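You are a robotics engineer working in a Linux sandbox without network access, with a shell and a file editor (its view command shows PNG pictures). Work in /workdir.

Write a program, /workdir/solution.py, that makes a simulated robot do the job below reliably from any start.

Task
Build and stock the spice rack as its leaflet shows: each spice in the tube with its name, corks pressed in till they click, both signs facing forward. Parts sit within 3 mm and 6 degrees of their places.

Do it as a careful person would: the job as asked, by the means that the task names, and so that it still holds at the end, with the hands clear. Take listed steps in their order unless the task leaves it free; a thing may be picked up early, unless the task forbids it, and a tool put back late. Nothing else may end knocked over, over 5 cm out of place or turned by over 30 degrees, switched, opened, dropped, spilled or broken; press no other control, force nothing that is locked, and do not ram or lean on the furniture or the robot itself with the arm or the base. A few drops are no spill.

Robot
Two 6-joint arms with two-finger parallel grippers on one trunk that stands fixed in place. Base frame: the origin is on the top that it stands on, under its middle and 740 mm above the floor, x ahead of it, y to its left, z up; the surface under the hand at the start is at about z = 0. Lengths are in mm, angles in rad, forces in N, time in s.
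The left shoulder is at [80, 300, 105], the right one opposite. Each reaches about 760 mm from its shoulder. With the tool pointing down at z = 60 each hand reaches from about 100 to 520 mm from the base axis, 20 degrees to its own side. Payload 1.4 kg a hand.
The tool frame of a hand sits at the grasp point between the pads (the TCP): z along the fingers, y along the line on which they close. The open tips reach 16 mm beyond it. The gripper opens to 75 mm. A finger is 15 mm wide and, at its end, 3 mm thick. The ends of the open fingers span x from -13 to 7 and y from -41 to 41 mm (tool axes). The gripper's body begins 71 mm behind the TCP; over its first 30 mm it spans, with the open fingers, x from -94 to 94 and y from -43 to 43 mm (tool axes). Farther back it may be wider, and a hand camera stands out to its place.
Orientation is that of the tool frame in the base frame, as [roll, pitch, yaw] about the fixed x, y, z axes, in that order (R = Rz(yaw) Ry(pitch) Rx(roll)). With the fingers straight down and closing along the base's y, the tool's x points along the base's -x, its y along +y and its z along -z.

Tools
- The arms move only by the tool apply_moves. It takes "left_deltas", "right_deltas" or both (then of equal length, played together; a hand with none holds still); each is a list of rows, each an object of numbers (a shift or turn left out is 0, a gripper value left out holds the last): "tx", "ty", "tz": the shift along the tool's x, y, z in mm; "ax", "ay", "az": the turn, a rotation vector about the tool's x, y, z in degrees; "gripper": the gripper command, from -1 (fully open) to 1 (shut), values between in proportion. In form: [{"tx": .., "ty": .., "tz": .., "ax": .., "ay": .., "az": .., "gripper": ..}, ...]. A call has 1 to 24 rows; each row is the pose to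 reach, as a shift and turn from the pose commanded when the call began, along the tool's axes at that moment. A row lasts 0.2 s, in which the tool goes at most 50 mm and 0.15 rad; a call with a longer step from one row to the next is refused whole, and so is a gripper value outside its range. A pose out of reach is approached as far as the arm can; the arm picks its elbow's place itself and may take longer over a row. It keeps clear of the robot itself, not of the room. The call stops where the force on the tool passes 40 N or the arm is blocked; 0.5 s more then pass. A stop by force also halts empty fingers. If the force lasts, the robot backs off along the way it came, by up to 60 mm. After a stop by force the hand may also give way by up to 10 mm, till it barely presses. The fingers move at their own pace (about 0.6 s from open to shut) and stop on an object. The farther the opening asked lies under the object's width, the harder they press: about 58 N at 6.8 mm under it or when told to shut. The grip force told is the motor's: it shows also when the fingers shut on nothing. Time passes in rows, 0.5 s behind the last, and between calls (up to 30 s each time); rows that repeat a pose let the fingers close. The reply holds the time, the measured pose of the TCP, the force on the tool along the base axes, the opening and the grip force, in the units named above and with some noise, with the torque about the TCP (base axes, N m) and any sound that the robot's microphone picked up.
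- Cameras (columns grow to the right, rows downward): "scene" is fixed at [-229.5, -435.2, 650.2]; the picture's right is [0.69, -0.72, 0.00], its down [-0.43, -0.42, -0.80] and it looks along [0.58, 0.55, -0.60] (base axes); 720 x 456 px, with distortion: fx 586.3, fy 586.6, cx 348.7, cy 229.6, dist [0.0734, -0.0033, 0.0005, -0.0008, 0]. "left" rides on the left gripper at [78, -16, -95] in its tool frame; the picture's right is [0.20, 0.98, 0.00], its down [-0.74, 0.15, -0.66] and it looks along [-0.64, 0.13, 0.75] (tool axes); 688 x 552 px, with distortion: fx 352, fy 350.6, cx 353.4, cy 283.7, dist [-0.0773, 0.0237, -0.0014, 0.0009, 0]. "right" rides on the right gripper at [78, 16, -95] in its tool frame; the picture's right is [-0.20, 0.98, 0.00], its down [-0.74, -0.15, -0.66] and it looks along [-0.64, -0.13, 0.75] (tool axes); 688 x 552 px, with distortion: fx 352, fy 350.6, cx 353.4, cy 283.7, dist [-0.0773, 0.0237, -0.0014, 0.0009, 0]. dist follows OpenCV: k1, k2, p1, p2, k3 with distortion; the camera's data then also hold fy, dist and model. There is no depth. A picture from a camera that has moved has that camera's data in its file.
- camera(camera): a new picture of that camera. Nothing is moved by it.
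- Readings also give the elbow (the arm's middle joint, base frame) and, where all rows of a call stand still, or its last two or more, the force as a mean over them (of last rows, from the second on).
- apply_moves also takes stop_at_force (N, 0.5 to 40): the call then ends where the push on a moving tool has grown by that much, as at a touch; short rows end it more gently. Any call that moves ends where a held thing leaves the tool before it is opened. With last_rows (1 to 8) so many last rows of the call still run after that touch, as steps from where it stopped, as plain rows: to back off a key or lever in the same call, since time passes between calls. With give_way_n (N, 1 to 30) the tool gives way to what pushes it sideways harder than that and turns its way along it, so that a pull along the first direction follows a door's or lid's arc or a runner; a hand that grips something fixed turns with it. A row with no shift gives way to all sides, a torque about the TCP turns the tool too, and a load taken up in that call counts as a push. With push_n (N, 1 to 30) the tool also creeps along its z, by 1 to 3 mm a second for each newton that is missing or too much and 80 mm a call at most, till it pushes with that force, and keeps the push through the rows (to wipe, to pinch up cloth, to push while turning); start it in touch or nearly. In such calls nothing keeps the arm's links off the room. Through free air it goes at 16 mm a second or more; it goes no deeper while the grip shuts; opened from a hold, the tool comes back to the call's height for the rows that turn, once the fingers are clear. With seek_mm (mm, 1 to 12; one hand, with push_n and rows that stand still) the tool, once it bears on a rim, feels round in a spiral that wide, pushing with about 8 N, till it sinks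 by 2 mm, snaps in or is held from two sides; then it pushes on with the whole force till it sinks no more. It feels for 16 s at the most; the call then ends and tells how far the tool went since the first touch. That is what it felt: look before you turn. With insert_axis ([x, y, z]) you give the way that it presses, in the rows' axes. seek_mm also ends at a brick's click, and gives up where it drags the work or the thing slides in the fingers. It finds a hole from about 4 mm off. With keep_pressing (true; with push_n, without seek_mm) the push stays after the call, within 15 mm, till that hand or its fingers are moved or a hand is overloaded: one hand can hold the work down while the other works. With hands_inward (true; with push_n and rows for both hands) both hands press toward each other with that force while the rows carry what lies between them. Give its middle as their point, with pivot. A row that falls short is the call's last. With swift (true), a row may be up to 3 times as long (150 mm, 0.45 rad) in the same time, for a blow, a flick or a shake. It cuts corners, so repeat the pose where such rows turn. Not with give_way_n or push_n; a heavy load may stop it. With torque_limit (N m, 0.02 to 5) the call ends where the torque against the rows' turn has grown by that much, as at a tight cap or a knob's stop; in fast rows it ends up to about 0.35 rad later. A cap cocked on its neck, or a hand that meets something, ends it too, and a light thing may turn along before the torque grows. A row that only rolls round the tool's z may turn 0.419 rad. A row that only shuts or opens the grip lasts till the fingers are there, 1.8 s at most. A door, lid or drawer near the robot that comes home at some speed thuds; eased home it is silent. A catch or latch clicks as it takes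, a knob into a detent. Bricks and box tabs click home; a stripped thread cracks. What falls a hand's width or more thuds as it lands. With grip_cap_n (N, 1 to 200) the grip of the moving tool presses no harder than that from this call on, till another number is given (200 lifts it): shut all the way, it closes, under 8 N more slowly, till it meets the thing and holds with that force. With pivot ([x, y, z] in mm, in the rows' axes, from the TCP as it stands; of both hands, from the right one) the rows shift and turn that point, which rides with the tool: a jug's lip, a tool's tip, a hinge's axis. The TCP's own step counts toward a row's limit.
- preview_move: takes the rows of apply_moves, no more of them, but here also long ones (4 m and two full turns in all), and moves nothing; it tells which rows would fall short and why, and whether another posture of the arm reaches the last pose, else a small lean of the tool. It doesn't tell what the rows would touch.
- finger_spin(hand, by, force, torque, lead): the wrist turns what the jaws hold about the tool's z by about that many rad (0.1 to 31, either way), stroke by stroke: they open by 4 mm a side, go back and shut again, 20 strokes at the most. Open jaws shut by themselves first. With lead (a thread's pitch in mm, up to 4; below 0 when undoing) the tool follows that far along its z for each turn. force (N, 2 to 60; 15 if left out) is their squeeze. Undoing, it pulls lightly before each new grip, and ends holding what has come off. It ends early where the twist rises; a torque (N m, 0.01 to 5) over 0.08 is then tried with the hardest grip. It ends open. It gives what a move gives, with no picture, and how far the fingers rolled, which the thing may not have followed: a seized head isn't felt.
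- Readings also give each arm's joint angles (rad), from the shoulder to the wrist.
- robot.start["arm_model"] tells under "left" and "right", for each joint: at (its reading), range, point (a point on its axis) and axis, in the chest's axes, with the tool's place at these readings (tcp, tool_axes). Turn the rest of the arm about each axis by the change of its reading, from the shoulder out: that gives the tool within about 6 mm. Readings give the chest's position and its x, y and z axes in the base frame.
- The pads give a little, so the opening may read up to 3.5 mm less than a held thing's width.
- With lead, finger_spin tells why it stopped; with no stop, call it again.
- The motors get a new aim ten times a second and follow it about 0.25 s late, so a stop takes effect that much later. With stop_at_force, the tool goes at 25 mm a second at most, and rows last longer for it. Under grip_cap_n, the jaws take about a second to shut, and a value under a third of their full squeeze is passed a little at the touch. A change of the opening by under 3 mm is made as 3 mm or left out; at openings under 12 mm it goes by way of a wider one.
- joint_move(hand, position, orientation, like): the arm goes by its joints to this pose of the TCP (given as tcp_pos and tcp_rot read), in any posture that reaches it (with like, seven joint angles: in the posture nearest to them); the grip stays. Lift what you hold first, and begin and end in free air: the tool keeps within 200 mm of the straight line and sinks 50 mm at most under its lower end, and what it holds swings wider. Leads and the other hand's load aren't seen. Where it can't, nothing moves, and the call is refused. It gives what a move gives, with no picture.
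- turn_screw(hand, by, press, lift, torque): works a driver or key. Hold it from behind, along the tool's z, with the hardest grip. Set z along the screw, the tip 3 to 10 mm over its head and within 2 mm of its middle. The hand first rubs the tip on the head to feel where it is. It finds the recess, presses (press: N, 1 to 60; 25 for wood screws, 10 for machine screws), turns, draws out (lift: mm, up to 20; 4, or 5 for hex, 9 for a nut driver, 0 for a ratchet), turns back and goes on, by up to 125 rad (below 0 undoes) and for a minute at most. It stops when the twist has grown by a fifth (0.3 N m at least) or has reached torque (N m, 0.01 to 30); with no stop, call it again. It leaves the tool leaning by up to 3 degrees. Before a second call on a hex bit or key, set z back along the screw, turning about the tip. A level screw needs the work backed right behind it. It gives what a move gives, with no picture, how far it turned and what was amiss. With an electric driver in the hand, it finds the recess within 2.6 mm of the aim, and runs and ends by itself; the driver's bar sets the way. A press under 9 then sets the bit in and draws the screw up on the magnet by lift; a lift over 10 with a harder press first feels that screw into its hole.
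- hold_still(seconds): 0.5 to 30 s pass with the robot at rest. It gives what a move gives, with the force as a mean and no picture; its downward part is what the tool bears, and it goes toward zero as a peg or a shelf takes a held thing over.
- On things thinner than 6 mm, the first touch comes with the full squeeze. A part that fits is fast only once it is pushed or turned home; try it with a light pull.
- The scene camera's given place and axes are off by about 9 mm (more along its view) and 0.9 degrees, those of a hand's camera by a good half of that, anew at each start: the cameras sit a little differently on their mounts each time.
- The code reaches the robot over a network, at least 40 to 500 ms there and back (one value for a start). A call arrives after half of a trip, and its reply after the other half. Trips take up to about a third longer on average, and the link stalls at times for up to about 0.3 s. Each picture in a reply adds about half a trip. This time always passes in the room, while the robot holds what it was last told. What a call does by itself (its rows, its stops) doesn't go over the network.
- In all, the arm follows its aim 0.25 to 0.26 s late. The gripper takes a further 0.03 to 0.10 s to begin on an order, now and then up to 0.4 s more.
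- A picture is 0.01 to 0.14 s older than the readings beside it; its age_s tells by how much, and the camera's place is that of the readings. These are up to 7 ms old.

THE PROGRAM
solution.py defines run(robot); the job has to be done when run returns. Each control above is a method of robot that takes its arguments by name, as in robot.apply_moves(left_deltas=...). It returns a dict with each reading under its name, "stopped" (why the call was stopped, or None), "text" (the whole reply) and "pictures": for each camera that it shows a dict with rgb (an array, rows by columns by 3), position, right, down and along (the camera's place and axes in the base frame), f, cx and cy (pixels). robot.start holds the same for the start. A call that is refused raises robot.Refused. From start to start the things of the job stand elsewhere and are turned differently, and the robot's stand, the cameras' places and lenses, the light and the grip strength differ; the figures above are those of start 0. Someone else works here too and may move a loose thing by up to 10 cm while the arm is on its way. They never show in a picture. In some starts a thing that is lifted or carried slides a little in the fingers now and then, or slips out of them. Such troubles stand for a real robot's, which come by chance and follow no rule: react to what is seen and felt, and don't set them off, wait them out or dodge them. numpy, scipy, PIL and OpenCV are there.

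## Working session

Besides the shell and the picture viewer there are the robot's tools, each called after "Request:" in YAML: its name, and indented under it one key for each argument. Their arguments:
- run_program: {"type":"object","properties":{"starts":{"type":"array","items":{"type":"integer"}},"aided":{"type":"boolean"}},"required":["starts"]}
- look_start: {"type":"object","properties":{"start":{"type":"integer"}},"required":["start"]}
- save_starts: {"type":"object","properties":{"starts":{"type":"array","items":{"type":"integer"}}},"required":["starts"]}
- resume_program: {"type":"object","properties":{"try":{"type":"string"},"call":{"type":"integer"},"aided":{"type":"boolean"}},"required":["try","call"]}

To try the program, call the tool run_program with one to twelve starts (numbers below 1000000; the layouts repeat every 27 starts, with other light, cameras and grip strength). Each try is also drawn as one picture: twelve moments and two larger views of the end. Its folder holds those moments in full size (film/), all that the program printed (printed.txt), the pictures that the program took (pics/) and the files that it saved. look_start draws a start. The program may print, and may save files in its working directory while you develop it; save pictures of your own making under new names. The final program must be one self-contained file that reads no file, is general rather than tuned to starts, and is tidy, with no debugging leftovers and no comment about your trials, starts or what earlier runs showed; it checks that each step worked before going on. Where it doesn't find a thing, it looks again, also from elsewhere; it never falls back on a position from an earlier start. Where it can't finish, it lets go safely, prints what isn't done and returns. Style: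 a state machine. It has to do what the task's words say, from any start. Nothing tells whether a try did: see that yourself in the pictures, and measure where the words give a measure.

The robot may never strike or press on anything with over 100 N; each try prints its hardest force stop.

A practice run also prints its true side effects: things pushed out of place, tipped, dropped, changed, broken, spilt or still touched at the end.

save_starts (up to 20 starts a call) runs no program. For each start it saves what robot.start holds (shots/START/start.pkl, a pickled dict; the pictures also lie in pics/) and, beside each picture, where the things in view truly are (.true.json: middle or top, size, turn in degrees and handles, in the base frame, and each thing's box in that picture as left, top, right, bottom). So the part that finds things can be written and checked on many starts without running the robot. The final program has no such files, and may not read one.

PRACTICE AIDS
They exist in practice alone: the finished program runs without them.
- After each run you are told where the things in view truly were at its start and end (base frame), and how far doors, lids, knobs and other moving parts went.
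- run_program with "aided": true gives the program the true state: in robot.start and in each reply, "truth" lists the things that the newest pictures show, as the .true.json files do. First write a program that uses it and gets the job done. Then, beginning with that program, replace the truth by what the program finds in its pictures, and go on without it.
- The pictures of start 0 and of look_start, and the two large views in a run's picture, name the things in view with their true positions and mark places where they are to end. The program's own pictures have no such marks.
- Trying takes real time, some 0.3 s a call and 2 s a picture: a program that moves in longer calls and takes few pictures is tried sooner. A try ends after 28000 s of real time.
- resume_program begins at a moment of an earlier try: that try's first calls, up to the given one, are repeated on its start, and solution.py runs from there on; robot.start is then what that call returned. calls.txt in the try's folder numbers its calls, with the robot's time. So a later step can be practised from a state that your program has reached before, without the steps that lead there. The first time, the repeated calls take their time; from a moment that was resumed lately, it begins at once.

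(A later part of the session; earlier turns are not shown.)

Request:
run_program:
  starts: [46,30,38,48,27,43]
  aided: true

```text
start 46: the program ran to its end; ended at 455 s after 171 calls; force stops 0; side effects: mill bush tipped; mill bush was pushed out of place; picture: runs/014_start46/film.png
truly, at the start (base frame, mm): rack base middle [387.0, 83.0, 11.0], turned 82.0 degrees; top rail middle [256.0, 76.0, 6.0], turned -87.0 degrees; rack upright middle [326.0, -95.0, 42.0], turned -96.0 degrees; rack upright middle [320.0, -151.0, 42.0], turned -96.0 degrees; red-labelled tube middle [351.0, 353.0, 53.0], turned -7.0 degrees; long cinnamon bark middle [427.0, 249.0, 45.0], turned -90.0 degrees; blue-labelled tube middle [118.0, 130.0, 53.0], turned 66.0 degrees; vanilla pod bundle middle [337.0, 249.0, 47.0], turned -90.0 degrees; green-labelled tube middle [179.0, 68.0, 53.0], turned 142.0 degrees; lemongrass stalk middle [247.0, 249.0, 47.0], turned -90.0 degrees; header sign middle [396.0, -131.0, 90.0], turned -96.0 degrees; price sign middle [256.0, -116.0, 23.0], turned -96.0 degrees; cork stopper middle [119.0, 56.0, 13.0], turned -20.0 degrees; cork stopper middle [152.0, -69.0, 13.0], turned -133.0 degrees; cork stopper middle [20.0, -95.0, 13.0], turned -89.0 degrees; iron bridge middle [410.0, -315.0, 27.0], turned -90.0 degrees
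truly, at the end (base frame, mm): rack base middle [401.0, 417.0, 30.0], turned 140.0 degrees; top rail middle [142.0, 133.0, 6.0], turned -108.0 degrees; rack upright middle [249.0, -164.0, 42.0], turned -123.0 degrees; rack upright middle [219.0, -212.0, 42.0], turned -122.0 degrees; red-labelled tube middle [351.0, 406.0, 14.0], turned 11.0 degrees; long cinnamon bark middle [423.0, 251.0, 45.0], turned -96.0 degrees; blue-labelled tube middle [10.0, 86.0, 14.0], turned 50.0 degrees; vanilla pod bundle middle [329.0, 268.0, 47.0], turned -97.0 degrees; green-labelled tube middle [70.0, 125.0, 14.0], turned -172.0 degrees; lemongrass stalk middle [243.0, 268.0, 47.0], turned -95.0 degrees; header sign middle [294.0, -227.0, 90.0], turned -122.0 degrees; price sign middle [177.0, -152.0, 23.0], turned -122.0 degrees; cork stopper middle [76.0, 58.0, 13.0], turned 11.0 degrees; cork stopper middle [153.0, -97.0, 13.0], turned -147.0 degrees; cork stopper middle [20.0, -95.0, 13.0], turned -89.0 degrees; filling stand middle [336.0, 291.0, 9.0], turned -95.0 degrees
GRASP: the rack base has left the fingers
rack base: not found
rack base: not found
rack base: not found
rack base: not found
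rack base: not found
rack base: not found
SEARCH: the left arm fell short
SEARCH: the left arm was stopped: stopped in row 8 (left hand): the held thing left the tool; the commanded pose is now the measured one
Not done: rack base, left upright, right upright, top rail, red tube, blue tube, green tube, cinnamon, vanilla, lemongrass, cork of the red tube, cork of the blue tube, cork of the green tube, price sign, header sign

start 30: the program ran to its end; ended at 1817 s after 552 calls; force stops 0; side effects: none; picture: runs/014_start30/film.png
truly, at the start (base frame, mm): rack base middle [383.0, 358.0, 11.0], turned -99.0 degrees; top rail middle [227.0, 361.0, 6.0], turned -90.0 degrees; rack upright middle [377.0, 193.0, 42.0], turned -90.0 degrees; rack upright middle [377.0, 137.0, 42.0], turned -90.0 degrees; red-labelled tube middle [307.0, 669.0, 53.0], turned -18.0 degrees; long cinnamon bark middle [427.0, 549.0, 45.0], turned -90.0 degrees; blue-labelled tube middle [122.0, 507.0, 53.0], turned -133.0 degrees; vanilla pod bundle middle [337.0, 549.0, 47.0], turned -90.0 degrees; green-labelled tube middle [178.0, 535.0, 53.0], turned -1.0 degrees; lemongrass stalk middle [247.0, 549.0, 47.0], turned -90.0 degrees; header sign middle [451.0, 165.0, 90.0], turned -90.0 degrees; price sign middle [310.0, 165.0, 23.0], turned -90.0 degrees; cork stopper middle [236.0, 202.0, 13.0], turned 108.0 degrees; cork stopper middle [218.0, 83.0, 13.0], turned -20.0 degrees; steel crank middle [367.0, -381.0, 9.0], turned -90.0 degrees; walnut mill box middle [402.0, -210.0, 67.0], turned -90.0 degrees
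truly, at the end (base frame, mm): rack base middle [383.0, 358.0, 11.0], turned -99.0 degrees; top rail middle [383.0, 358.0, 76.0], turned -99.0 degrees; rack upright middle [397.0, 447.0, 46.0], turned -99.0 degrees; rack upright middle [369.0, 269.0, 46.0], turned -99.0 degrees; red-labelled tube middle [391.0, 410.0, 63.0], turned -56.0 degrees; long cinnamon bark middle [390.0, 410.0, 54.0], turned -85.0 degrees; blue-labelled tube middle [382.0, 358.0, 63.0], turned -156.0 degrees; vanilla pod bundle middle [380.0, 354.0, 56.0], turned -124.0 degrees; green-labelled tube middle [375.0, 306.0, 63.0], turned -56.0 degrees; lemongrass stalk middle [371.0, 305.0, 56.0], turned -145.0 degrees; header sign middle [423.0, 352.0, 95.0], turned -99.0 degrees; price sign middle [348.0, 363.0, 28.0], turned -99.0 degrees; cork stopper middle [391.0, 410.0, 117.0], turned 129.0 degrees; cork stopper middle [382.0, 358.0, 117.0], turned 81.0 degrees; cork stopper middle [375.0, 307.0, 117.0], turned 166.0 degrees; steel crank middle [367.0, -381.0, 9.0], turned -90.0 degrees
cork of the green tube: not found
cork of the green tube: found
left upright: in place
right upright: in place
top rail: in place
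red tube: in place
blue tube: in place
green tube: in place
cinnamon: in place
vanilla: in place
lemongrass: in place
cork of the red tube: in place
cork of the blue tube: in place
cork of the green tube: in place
price sign: in place
header sign: in place
The spice rack is built and stocked.

start 38: the program ran to its end; ended at 1712 s after 539 calls; force stops 0; side effects: none; picture: runs/014_start38/film.png
truly, at the start (base frame, mm): rack base middle [415.0, 267.0, 11.0], turned -94.0 degrees; top rail middle [287.0, 293.0, 6.0], turned -88.0 degrees; rack upright middle [361.0, 93.0, 42.0], turned -89.0 degrees; rack upright middle [362.0, 37.0, 42.0], turned -89.0 degrees; red-labelled tube middle [503.0, 556.0, 53.0], turned -6.0 degrees; long cinnamon bark middle [427.0, 449.0, 45.0], turned -90.0 degrees; blue-labelled tube middle [109.0, 491.0, 53.0], turned -167.0 degrees; vanilla pod bundle middle [337.0, 449.0, 47.0], turned -90.0 degrees; green-labelled tube middle [221.0, 364.0, 53.0], turned 92.0 degrees; lemongrass stalk middle [247.0, 449.0, 47.0], turned -90.0 degrees; header sign middle [435.0, 67.0, 90.0], turned -89.0 degrees; price sign middle [294.0, 64.0, 23.0], turned -89.0 degrees; cork stopper middle [222.0, 28.0, 13.0], turned -83.0 degrees; cork stopper middle [110.0, -22.0, 13.0], turned -31.0 degrees; cork stopper middle [206.0, 209.0, 13.0], turned 18.0 degrees; walnut mill box middle [402.0, -310.0, 67.0], turned -90.0 degrees
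truly, at the end (base frame, mm): rack base middle [416.0, 267.0, 11.0], turned -94.0 degrees; top rail middle [415.0, 268.0, 76.0], turned 86.0 degrees; rack upright middle [421.0, 357.0, 46.0], turned -94.0 degrees; rack upright middle [409.0, 177.0, 46.0], turned -94.0 degrees; red-labelled tube middle [419.0, 319.0, 63.0], turned -26.0 degrees; long cinnamon bark middle [418.0, 318.0, 54.0], turned -109.0 degrees; blue-labelled tube middle [416.0, 267.0, 63.0], turned 159.0 degrees; vanilla pod bundle middle [415.0, 266.0, 56.0], turned -123.0 degrees; green-labelled tube middle [412.0, 215.0, 63.0], turned 29.0 degrees; lemongrass stalk middle [411.0, 214.0, 56.0], turned -168.0 degrees; header sign middle [447.0, 265.0, 95.0], turned -94.0 degrees; price sign middle [381.0, 270.0, 28.0], turned -94.0 degrees; cork stopper middle [412.0, 215.0, 117.0], turned -88.0 degrees; cork stopper middle [419.0, 319.0, 117.0], turned 41.0 degrees; cork stopper middle [416.0, 267.0, 117.0], turned 3.0 degrees; filling stand middle [337.0, 480.0, 9.0], turned -90.0 degrees
left upright: in place
right upright: in place
top rail: in place
red tube: in place
blue tube: in place
green tube: in place
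cinnamon: in place
vanilla: in place
lemongrass: in place
cork of the red tube: in place
cork of the blue tube: in place
cork of the green tube: in place
price sign: in place
header sign: in place
The spice rack is built and stocked.

start 48: the program ran to its end; ended at 1548 s after 485 calls; force stops 0; side effects: lemongrass cork is still touched; picture: runs/014_start48/film.png
truly, at the start (base frame, mm): rack base middle [370.0, 64.0, 11.0], turned -101.0 degrees; top rail middle [223.0, 21.0, 6.0], turned -89.0 degrees; rack upright middle [372.0, -114.0, 42.0], turned -92.0 degrees; rack upright middle [370.0, -170.0, 42.0], turned -92.0 degrees; red-labelled tube middle [61.0, 124.0, 53.0], turned 67.0 degrees; long cinnamon bark middle [434.0, 229.0, 45.0], turned -93.0 degrees; blue-labelled tube middle [370.0, 359.0, 53.0], turned 134.0 degrees; vanilla pod bundle middle [344.0, 233.0, 47.0], turned -93.0 degrees; green-labelled tube middle [119.0, 154.0, 53.0], turned -24.0 degrees; lemongrass stalk middle [254.0, 238.0, 47.0], turned -93.0 degrees; header sign middle [445.0, -144.0, 90.0], turned -92.0 degrees; price sign middle [304.0, -139.0, 23.0], turned -92.0 degrees; cork stopper middle [125.0, -153.0, 13.0], turned -126.0 degrees; cork stopper middle [116.0, 0.0, 13.0], turned -74.0 degrees; iron bridge middle [410.0, -315.0, 27.0], turned -90.0 degrees; burr spindle middle [465.0, -350.0, 64.0], turned -90.0 degrees
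truly, at the end (base frame, mm): rack base middle [370.0, 64.0, 11.0], turned -101.0 degrees; top rail middle [368.0, 62.0, 77.0], turned -101.0 degrees; rack upright middle [386.0, 151.0, 46.0], turned -101.0 degrees; rack upright middle [351.0, -25.0, 46.0], turned -101.0 degrees; red-labelled tube middle [379.0, 114.0, 63.0], turned -168.0 degrees; long cinnamon bark middle [379.0, 114.0, 54.0], turned -101.0 degrees; blue-labelled tube middle [369.0, 63.0, 63.0], turned 76.0 degrees; vanilla pod bundle middle [368.0, 63.0, 56.0], turned -118.0 degrees; green-labelled tube middle [357.0, 11.0, 75.0], turned -50.0 degrees; lemongrass stalk middle [355.0, 11.0, 69.0], turned -144.0 degrees; price sign middle [304.0, -139.0, 23.0], turned -92.0 degrees; cork stopper middle [369.0, 62.0, 117.0], turned 132.0 degrees; cork stopper middle [122.0, -60.0, 13.0], turned -88.0 degrees; cork stopper middle [356.0, 12.0, 129.0], turned 15.0 degrees; card stand middle [376.0, -142.0, 20.0], turned -92.0 degrees; napkin middle [128.0, 517.0, 17.0], its own corners [[145.0, 559.0, 1.0], [205.0, 531.0, 13.0], [173.0, 482.0, 10.0], [17.0, 543.0, 1.0]], 30% lying open
cork of the green tube: found
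left upright: in place
right upright: in place
top rail: in place
red tube: in place
blue tube: in place
green tube: in place
cinnamon: in place
vanilla: in place
lemongrass: in place
GRASP: the fingers missed the cork of the red tube
cork of the red tube: found
cork of the blue tube: in place
FIT: the right arm was stopped: stopped in row 24 (right hand): the arm was blocked; the commanded pose is now the measured one
FIT: the right arm was stopped: stopped in row 24 (right hand): the arm was blocked; the commanded pose is now the measured one
FIT: the right arm was stopped: stopped in row 24 (right hand): the arm was blocked; the commanded pose is now the measured one
FIT: the right arm was stopped: stopped in row 24 (right hand): the arm was blocked; the commanded pose is now the measured one
FIT: the right arm was stopped: stopped in row 24 (right hand): the arm was blocked; the commanded pose is now the measured one
FIT: the right arm was stopped: stopped in row 24 (right hand): the arm was blocked; the commanded pose is now the measured one
Not done: cork of the red tube, cork of the green tube, price sign, header sign

start 27: the program ran to its end; ended at 3629 s after 967 calls; force stops 0; side effects: rack price is still touched; picture: runs/014_start27/film.png
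truly, at the start (base frame, mm): rack base middle [405.0, 62.0, 11.0], turned -81.0 degrees; top rail middle [188.0, 114.0, 6.0], turned 159.0 degrees; rack upright middle [339.0, -115.0, 42.0], turned -82.0 degrees; rack upright middle [346.0, -171.0, 42.0], turned -82.0 degrees; red-labelled tube middle [369.0, 361.0, 53.0], turned 61.0 degrees; long cinnamon bark middle [436.0, 243.0, 45.0], turned -89.0 degrees; blue-labelled tube middle [435.0, 303.0, 58.0], turned -89.0 degrees; vanilla pod bundle middle [346.0, 242.0, 47.0], turned -89.0 degrees; green-labelled tube middle [124.0, 221.0, 53.0], turned -127.0 degrees; lemongrass stalk middle [256.0, 241.0, 47.0], turned -89.0 degrees; header sign middle [416.0, -133.0, 90.0], turned -82.0 degrees; price sign middle [276.0, -152.0, 23.0], turned -82.0 degrees; cork stopper middle [218.0, -3.0, 13.0], turned -83.0 degrees; cork stopper middle [133.0, -118.0, 13.0], turned -126.0 degrees; cork stopper middle [144.0, -56.0, 13.0], turned -90.0 degrees; iron bridge middle [410.0, -315.0, 27.0], turned -90.0 degrees
truly, at the end (base frame, mm): rack base middle [406.0, 62.0, 11.0], turned -81.0 degrees; top rail middle [407.0, 62.0, 76.0], turned 99.0 degrees; rack upright middle [392.0, 151.0, 46.0], turned -81.0 degrees; rack upright middle [420.0, -27.0, 46.0], turned -81.0 degrees; red-labelled tube middle [398.0, 114.0, 63.0], turned 25.0 degrees; long cinnamon bark middle [396.0, 112.0, 54.0], turned -96.0 degrees; blue-labelled tube middle [406.0, 62.0, 63.0], turned -126.0 degrees; vanilla pod bundle middle [406.0, 62.0, 56.0], turned -111.0 degrees; green-labelled tube middle [414.0, 11.0, 63.0], turned 169.0 degrees; lemongrass stalk middle [410.0, 11.0, 56.0], turned -138.0 degrees; header sign middle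 [414.0, -133.0, 90.0], turned -82.0 degrees; price sign middle [373.0, 57.0, 44.0], turned -81.0 degrees; cork stopper middle [414.0, 11.0, 117.0], turned -72.0 degrees; cork stopper middle [398.0, 114.0, 117.0], turned -87.0 degrees; cork stopper middle [406.0, 62.0, 117.0], turned -63.0 degrees; card stand middle [347.0, -142.0, 20.0], turned -82.0 degrees
left upright: in place
right upright: in place
top rail: in place
red tube: in place
blue tube: in place
green tube: in place
cinnamon: in place
vanilla: in place
lemongrass: in place
cork of the red tube: in place
cork of the blue tube: in place
cork of the green tube: in place
FIT: the price sign doesn't go in
FIT: the price sign doesn't go in
FIT: the price sign doesn't go in
FIT: the price sign doesn't go in
FIT: the price sign doesn't go in
FIT: the price sign doesn't go in
Not done: price sign, header sign

start 43: the program ran to its end; ended at 137 s after 72 calls; force stops 0; side effects: none; picture: runs/014_start43/film.png
truly, at the start (base frame, mm): rack base middle [358.0, 416.0, 11.0], turned -93.0 degrees; top rail middle [130.0, 438.0, 6.0], turned 170.0 degrees; rack upright middle [327.0, 243.0, 42.0], turned -90.0 degrees; rack upright middle [327.0, 187.0, 42.0], turned -90.0 degrees; long cinnamon bark middle [377.0, 599.0, 45.0], turned -90.0 degrees; blue-labelled tube middle [120.0, 609.0, 53.0], turned 42.0 degrees; vanilla pod bundle middle [287.0, 599.0, 47.0], turned -90.0 degrees; green-labelled tube middle [125.0, 673.0, 53.0], turned -178.0 degrees; lemongrass stalk middle [197.0, 599.0, 47.0], turned -90.0 degrees; header sign middle [401.0, 215.0, 90.0], turned -90.0 degrees; price sign middle [260.0, 215.0, 23.0], turned -90.0 degrees; cork stopper middle [174.0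, 213.0, 13.0], turned 47.0 degrees; cork stopper middle [116.0, 100.0, 13.0], turned 14.0 degrees; cork stopper middle [132.0, 349.0, 13.0], turned 50.0 degrees; ring burr middle [397.0, -295.0, 10.0], turned -55.0 degrees; steel crank middle [317.0, -331.0, 9.0], turned -90.0 degrees
truly, at the end (base frame, mm): rack base middle [358.0, 416.0, 11.0], turned -93.0 degrees; top rail middle [130.0, 438.0, 6.0], turned 170.0 degrees; rack upright middle [327.0, 243.0, 42.0], turned -90.0 degrees; rack upright middle [327.0, 187.0, 42.0], turned -90.0 degrees; red-labelled tube middle [214.0, 709.0, 53.0], turned -53.0 degrees; blue-labelled tube middle [120.0, 609.0, 53.0], turned 42.0 degrees; vanilla pod bundle middle [287.0, 599.0, 47.0], turned -90.0 degrees; green-labelled tube middle [125.0, 673.0, 53.0], turned -178.0 degrees; lemongrass stalk middle [197.0, 599.0, 47.0], turned -90.0 degrees; header sign middle [401.0, 215.0, 90.0], turned -90.0 degrees; price sign middle [260.0, 215.0, 23.0], turned -90.0 degrees; cork stopper middle [174.0, 213.0, 13.0], turned 47.0 degrees; cork stopper middle [116.0, 100.0, 13.0], turned 14.0 degrees; cork stopper middle [132.0, 349.0, 13.0], turned 50.0 degrees; filling stand middle [287.0, 630.0, 9.0], turned -90.0 degrees; steel crank middle [317.0, -331.0, 9.0], turned -90.0 degrees
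, line 2265, in g
    try: return f(self)
                ~^^^^^^
  File "solution.py", line 1938, in survey
    self.bench.learn(pictures)
    ~~~~~~~~~~~~~~~~^^^^^^^^^^
  File "solution.py", line 1350, in learn
    self.find_stocked_parts(pictures)
    ~~~~~~~~~~~~~~~~~~~~~~~^^^^^^^^^^
  File "solution.py", line 1441, in find_stocked_parts
    self.part(name).T = self.card_stand.T @ pose(None, at)
                        ~~~~~~~~~~~~~~~~~~^~~~~~~~~~~~~~~~
ValueError: matmul: Input operand 0 does not have enough dimensions (has 0, gufunc core with signature (n?,k),(k,m?)->(n?,m?) requires 1)
```

```bash
cd /workdir; wc -l lib/*.py; ls runs | tail -12; tail -5 /tmp/mon.txt
```

```text
   220 lib/10_geometry.py
    53 lib/20_hand.py
   145 lib/30_shapes.py
   198 lib/40_vision.py
   192 lib/50_calibrate.py
   153 lib/60_parts.py
   170 lib/65_find.py
   166 lib/70_arm.py
   177 lib/75_bench.py
   335 lib/80_plan.py
   393 lib/90_job.py
  2202 total
011_start39
011_start41
011_start42
012_start19
013_start40
013_start51
014_start27
014_start30
014_start38
014_start43
014_start46
014_start48
Mem:            3984         337        3687          13         167        3646
  RSS %CPU COMMAND
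13736  0.3 /process_api --firecracker-init --addr 0.0.0.0:2024 --max-ws-buffer-size 32768 --block-lo
 5052  0.0 bash /dev/fd/3
```

```bash
cd /workdir; cat lib/90_job.py
```

```text
# ---------------------------------------------------------------------------------------------
# The job
# ---------------------------------------------------------------------------------------------

SURVEY_POSES = {
    "left": ((85, 280, 200, 20, -90, 35), (80, 260, 200, 15, 10, 20), (45, 330, 210, 15, 80, 15), (25, 240, 200, 15, 0, 0),
             (45, 220, 240, 30, -100, 10), (10, 310, 240, 25, -110, 25), (-5, 300, 210, 15, -40, 15),
             (-5, 200, 210, 18, 20, -15), (-30, 220, 200, 15, -20, 0), (-25, 320, 210, 25, -110, 35),
             (-45, 240, 220, 25, -110, 15), (-55, 260, 200, 15, -10, 10), (-40, 340, 200, 20, 40, -15),
             (-65, 170, 240, 35, 110, 0)),
    "right": ((-5, 240, 200, 15, -90, -5), (5, 300, 210, 15, -30, 15), (10, 210, 200, 15, 20, -15), (35, 220, 200, 15, -10, 0),
              (30, 230, 220, 30, 90, -25), (40, 330, 220, 25, 110, -35), (60, 270, 220, 35, 110, -35),
              (55, 260, 200, 15, 10, -10), (45, 340, 200, 20, -40, 15), (65, 170, 240, 35, -110, 0))}
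SEARCH_RADII = (90, 160, 300, 600)
PECKS = 1.3 * np.array([(0, 0), (-1, 0), (1, 0), (-2, 0), (2, 0), (0, 1), (0, -1), (-1, 1), (1, -1), (-1, -1), (1, 1),
                        (-3, 0), (3, 0), (0, 2), (0, -2)])
CLICK_FORCES = (12, 20, 26, 32)
TIGHT_GRIP = np.array([2.5, 0.6, 1.2, 0.5 * DEG, 0.7 * DEG, 0.5 * DEG])
SLIPPED_GRIP = np.array([5, 0.6, 5, 0.5 * DEG, 7 * DEG, 0.5 * DEG])
MOST_TRIES = 7
MOST_TROUBLES = 30


class State(Enum):
    WAKE = auto()
    SURVEY = auto()
    CHOOSE = auto()
    SEARCH = auto()
    REACH = auto()
    GRASP = auto()
    CARRY = auto()
    FIT = auto()
    SET_DOWN = auto()
    REGRIP = auto()
    RELEASE = auto()
    CHECK = auto()
    INSPECT = auto()
    RECOVER = auto()
    GIVE_UP = auto()
    DONE = auto()


class Job:
    """The state machine. Each state is the method of its name, which returns the next state.

    One arm works at a time, while the other is parked. hold is the hold that it is making for or has.
    """

    def __init__(self, robot):
        self.robot = robot
        self.arms = [Arm(robot, hand) for hand in SIDE]
        self.bench = Bench()
        self.part = self.wanted = self.hold = self.way_back = None
        self.legs = []
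        self.carrying = False
        self.tries = Counter()
        self.searches = Counter()

    def run(self):
        state, troubles = State.WAKE, 0
        while state is not State.DONE:
            try:
                state = getattr(self, state.name.lower())()
            except (Trouble, self.robot.Refused) as trouble:
                print(f"{state.name}: {trouble}")
                troubles += 1
                state = State.RECOVER if troubles < MOST_TROUBLES else State.GIVE_UP

    # Getting about

    def load(self):
        return apply(inv(self.hold.grip.tool), self.part.shape.cloud) if self.carrying else None

    def travel(self, q):
        arm = self.arm
        way = route(arm, q, self.bench.obstacles(), self.load()) or route(arm, q, self.bench.things(), self.load())
        if way is None:
            raise Trouble(f"the {arm.hand} arm has no free way")
        arm.follow(way)
        if np.abs(arm.q - q).max() > 6 * DEG:
            arm.barred.append(q)
            arm.anchor()
            raise Trouble(f"the {arm.hand} arm fell short")

    def park(self):
        self.travel(parking(self.arm.hand))
        if not self.arm.anchored:
            self.arm.anchor()

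    def use(self, arm):
        if arm is not self.arm:
            self.park()
            self.arm = arm

    def look_over(self, points, weights, count):
        """New pictures from wherever the points can be seen best."""
        arms = [self.arm] if self.carrying else self.arms
        chosen = choose_lookouts(arms, points, weights, self.bench.obstacles(), count, self.load())
        pictures = []
        for arm, q in sorted(chosen, key=lambda option: option[0] is not self.arm):
            self.use(arm)
            self.travel(q)
            pictures.append(arm.picture())
        return pictures

    # Finding out where things are

    def wake(self):
        for arm in self.arms:
            arm.rise()
            arm.anchor()
            for swing in (25, 0, 45):
                arm.follow([inverse(arm.hand, polar_pose(arm.hand, swing * SIDE[arm.hand], 250, 300, 65))])
                if arm.find_camera() > 0.6:
                    break
            arm.follow([parking(arm.hand)])
        return State.SURVEY

    def survey(self):
        pictures = []
        for arm in self.arms:
            for numbers in SURVEY_POSES[arm.hand]:
                arm.follow([inverse(arm.hand, polar_pose(arm.hand, *numbers))])
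                pictures.append(arm.picture())
            arm.follow([parking(arm.hand)])
        self.bench.learn(pictures)
        return State.CHOOSE

    def search(self):
        """Looks for a part, first near where it was last known to be, and each time farther afield."""
        bench, part = self.bench, self.wanted
        radius = SEARCH_RADII[self.searches[part] % len(SEARCH_RADII)]
        self.searches[part] += 1
        if part.last_place is None:
            weights = bench.unseen * np.exp(-(norm(TABLE_POINTS - bench.base.middle()) / 350) ** 2)
        else:
            weights = np.exp(-(norm((TABLE_POINTS - part.last_place)[:, :2]) / radius) ** 2)
        pictures = self.look_over(TABLE_POINTS, weights, 6)
        bench.note_seen(pictures)
        bench.find(part, Overview(pictures, TABLE_LOW, TABLE_HIGH))
        print(f"{part.name}: {'not found' if part.T is None else 'found'}")
        if part.T is not None:
            self.searches[part] = 0
        return State.CARRY if self.carrying else State.CHOOSE

    # Deciding what to do next

    def choose(self):
        waiting = [part for part in self.bench.parts if not part.fitted]
        if not waiting:
            return State.INSPECT
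        due = [part for part in waiting if part.step == waiting[0].step]
        for part in self.bench.parts:
            if part.T is None and self.searches[part] < len(SEARCH_RADII) * (2 if part in due else 1):
                self.wanted = part
                return State.SEARCH
        if waiting[0] is self.bench.base and self.bench.base.T is not None and self.bench.faces_forward():
            self.bench.base.fitted = True
            return State.CHOOSE
        for part in sorted(due, key=lambda part: self.tries[part]):
            if part.T is not None and self.tries[part] < MOST_TRIES and (legs := self.plan(part)):
                self.part, self.legs = part, legs
                self.tries[part] += 1
                return State.REACH
        return State.GIVE_UP

    def plan(self, part):
        """The legs that take a part to its seat, or None."""
        for things in (self.bench.obstacles(part), self.bench.things(part)):
            for _ in range(5):
                legs = plan_trip(self.arms, part, Site(part, part.T, things), self.bench.seat_site(part, things), things)
                if legs is None:
                    break
                if all(hold.allowed() for leg in legs for hold in (leg.pick, leg.place)):
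                    return legs
        return None

    # Picking a part up

    def reach(self):
        """Brings the open hand near the part, and looks whether it is still there."""
        hold = self.hold = self.legs[0].pick
        self.use(hold.arm)
        self.arm.open_to(hold.grip.opening)
        self.travel(self.arm.angles(hold.outside()))
        return self.aim_at_part(State.GRASP)

    def aim_at_part(self, then):
        part, hold = self.part, self.hold
        T = self.bench.spot([self.arm.picture()], part, hold.T)
        if T is None:
            part.lose()
            raise Trouble(f"the {part.name} isn't where it was")
        moved = norm(apply(T, part.shape.cloud) - apply(hold.T, part.shape.cloud)).max()
        part.T = hold.T = T
        if moved > 10:
            raise Trouble(f"the {part.name} has been moved")
        return then

    def grasp(self):
        arm, hold = self.arm, self.hold
        self.way_back = hold.outside()
        arm.slide(hold.outside())
        arm.slide(shifted(hold.tool(), 3 * unit(hold.back)))
        arm.settle(hold.tool(), tolerance=1.0)
        return self.take()

    def take(self):
        """Shuts the fingers on the part and lifts it out."""
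        arm, hold, part = self.arm, self.hold, self.part
        arm.shut(part.kind.squeeze)
        if not hold.grip.fits(arm.gap):
            part.lose()
            raise Trouble(f"the fingers missed the {part.name}")
        hold.grip = hold.grip.as_taken(inv(hold.T) @ arm.T)
        part.lose()
        self.carrying = True
        arm.slide(hold.tool(hold.rise), 0.15)
        self.way_back = None
        self.look_at_grip()
        return State.CARRY

    def look_at_grip(self):
        """Makes sure that the part is in the hand, and finds how it sits there. Returns the picture."""
        arm, hold, part = self.arm, self.hold, self.part
        if not hold.grip.fits(arm.gap):
            raise Trouble(f"the {part.name} has left the fingers")
        picture = arm.picture()
        tool = picture.T @ inv(arm.calibration.mount)
        T = tool @ inv(hold.grip.tool)
        others = self.bench.things()
        steady, fit = locate([picture], part.shape, T, TIGHT_GRIP, others, (4, 2), tool)
        slipped, slipped_fit = locate([picture], part.shape, T, SLIPPED_GRIP, others, (10, 6, 3), tool)
        T = slipped if slipped_fit.support > fit.support + 0.1 else steady
        hold.grip = replace(hold.grip, tool=inv(T) @ tool)
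        return picture

    # Putting it in its place

    def carry(self):
        planned, part = self.legs[0].place, self.part
        if self.bench.base.T is None and part is not self.bench.base:
            self.wanted = self.bench.base
            return State.SEARCH
        self.hold = replace(planned, grip=self.hold.grip)
        self.travel(self.arm.angles(self.hold.tool(self.hold.rise)))
        return State.FIT if len(self.legs) == 1 and part.host else State.SET_DOWN

    def height(self):
        """How high the held part is over its place."""
        return (self.arm.T @ inv(self.hold.grip.tool))[2, 3] - self.hold.T[2, 3]

    def tip(self):
        """The foot of the held part, in tool axes."""
        return inv(self.hold.grip.tool)[:3, 3]

    def sink(self, height, offset=ORIGIN):
        """Lowers the held part, never far beyond where it has got to. Returns whether it got nearly that low."""
        step = 8
        while True:
            before = self.height()
            aim = max(height, before - step)
            self.arm.ease(shifted(self.hold.tool(aim), offset), 16)
            if self.height() > aim + 4.5 or aim == height:
                return self.height() < height + 5
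            step = 12

    def aim_at_seat(self):
        """Looks at the held part and at the rack together, and moves the aim to where the seat is."""
        bench, hold, part = self.bench, self.hold, self.part
        picture = self.look_at_grip()
        load = Thing(part.name, part.shape, self.arm.T @ inv(hold.grip.tool))
        bench.locate_rack([picture], hold.T[:3, 3], [load])
        hold.T = shifted(min(part.kind.alike(bench.base.T @ part.seat), key=lambda T: norm(T[:3, 0] - hold.T[:3, 0])),
                         part.kind.drop * Z)
        if part.host.shape is TUBE:
            hold.T = shifted(hold.T, bench.tube_sway([picture], part.host, [load]))

    def fit(self):
        """Puts the part into its seat. Where it meets the rim, it tries beside that, mostly along the line of sight."""
        arm, hold, kind = self.arm, self.hold, self.part.kind
        rim = kind.entry - kind.drop
        self.way_back = hold.tool(hold.rise)
        for along, across in PECKS:
            self.aim_at_seat()
            ahead = unit((hold.T[:3, 3] - arm.calibration.camera(arm.q)[:3, 3]) * [1, 1, 0])
            offset = along * ahead + across * np.cross(Z, ahead)
            arm.settle(shifted(hold.tool(rim + 3), offset), self.tip())
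            if self.sink(rim - 6, offset) and self.height() < rim - 2.5 and self.sink(0 if kind.drop else -2, offset):
                self.press()
                self.aim_at_seat()
                if self.height() < 4:
                    return State.RELEASE
            arm.slide(hold.tool(hold.rise), 0.1)
        raise Trouble(f"the {self.part.name} doesn't go in")

    def press(self):
        """Pushes the part home, a cork till it clicks, and takes the load off again."""
        arm, kind = self.arm, self.part.kind
        arm.heard = ""
        for force in CLICK_FORCES if kind is CORK_KIND else (kind.push,) if kind.push else ():
            arm.ease(arm.T, 10, 0.6, -force * Z, self.tip())
            if "snap" in arm.heard or "click" in arm.heard:
                break
        if kind.push:
            arm.ease(arm.T, 8, 0.6)

    def set_down(self):
        """Stands the part on the table."""
        self.way_back = self.hold.tool(self.hold.rise)
        self.look_at_grip()
        self.arm.settle(self.hold.tool(4), self.tip(), 1.0)
        if not self.sink(-2):
            raise Trouble(f"something is under the {self.part.name}")
        self.arm.ease(self.arm.T, 8, 0.6)
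        return State.RELEASE if self.part.kind.rests else State.REGRIP

    def regrip(self):
        """Takes another hold of a sign that stands on the table, between loosened fingers."""
        arm, old = self.arm, self.legs.pop(0).place
        way = regrip_way(old, self.legs[0].pick, self.bench.things())
        self.hold = self.legs[0].pick
        arm.open_to(LOOSE_GAP)
        arm.follow(way, 0.2)
        arm.settle(self.hold.tool(), tolerance=1.0)
        self.part.T = self.hold.T
        return self.take()

    def release(self):
        arm, hold, part = self.arm, self.hold, self.part
        if part.shape is HEADER:
            arm.settle(hold.tool(self.height()))
        arm.open_to(min(OPEN, hold.grip.width + 2 * RELEASE_PLAY))
        self.carrying, part.T, self.way_back = False, hold.T, hold.outside()
        arm.slide(hold.outside(), 0.15)
        self.way_back = None
        self.legs.pop(0)
        return State.REACH if self.legs else State.CHECK

    def check(self):
        bench, part = self.bench, self.part
        part.fitted = True
        bench.move_rack(bench.base.T)
        pictures = [self.arm.picture()]
        bench.locate_rack(pictures, part.T[:3, 3])
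        if part is bench.base:
            bench.orient_base(self.look_over(apply(part.T, LABEL), np.ones(len(LABEL)), 2))
            part.fitted = bench.faces_forward()
        else:
            bench.sits(pictures, part)
        print(f"{part.name}: in place")
        return State.CHOOSE

    def inspect(self):
        bench = self.bench
        points = np.vstack([apply(part.T, part.shape.edges[::8, :3]) for part in bench.parts])
        for picture in self.look_over(points, np.ones(len(points)), 3):
            bench.locate_rack([picture], bench.base.middle())
            for part in bench.parts[1:]:
                bench.sits([picture], part)
        self.park()
        print("The spice rack is built and stocked.")
        return State.DONE

    # When things go wrong

    def recover(self):
        """Lets the arm get clear, and notes whether it still has its part."""
        arm = self.arm
        if self.carrying and not self.hold.grip.fits(arm.gap):
            self.carrying, self.part.last_place = False, arm.T[:3, 3]
        if self.way_back is not None:
            way_back, self.way_back = self.way_back, None
            if not self.carrying:
                arm.open_to(self.hold.grip.opening)
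            arm.slide(way_back, 0.15)
        if not arm.anchored:
            arm.anchor()
        if not self.carrying:
            return State.CHOOSE
        self.tries[self.part] += 1
        return State.CARRY if self.tries[self.part] < MOST_TRIES else State.GIVE_UP

    def give_up(self):
        print("Not done: " + ", ".join(part.name for part in self.bench.parts if not part.fitted))
        return State.DONE


def run(robot):
    Job(robot).run()
```

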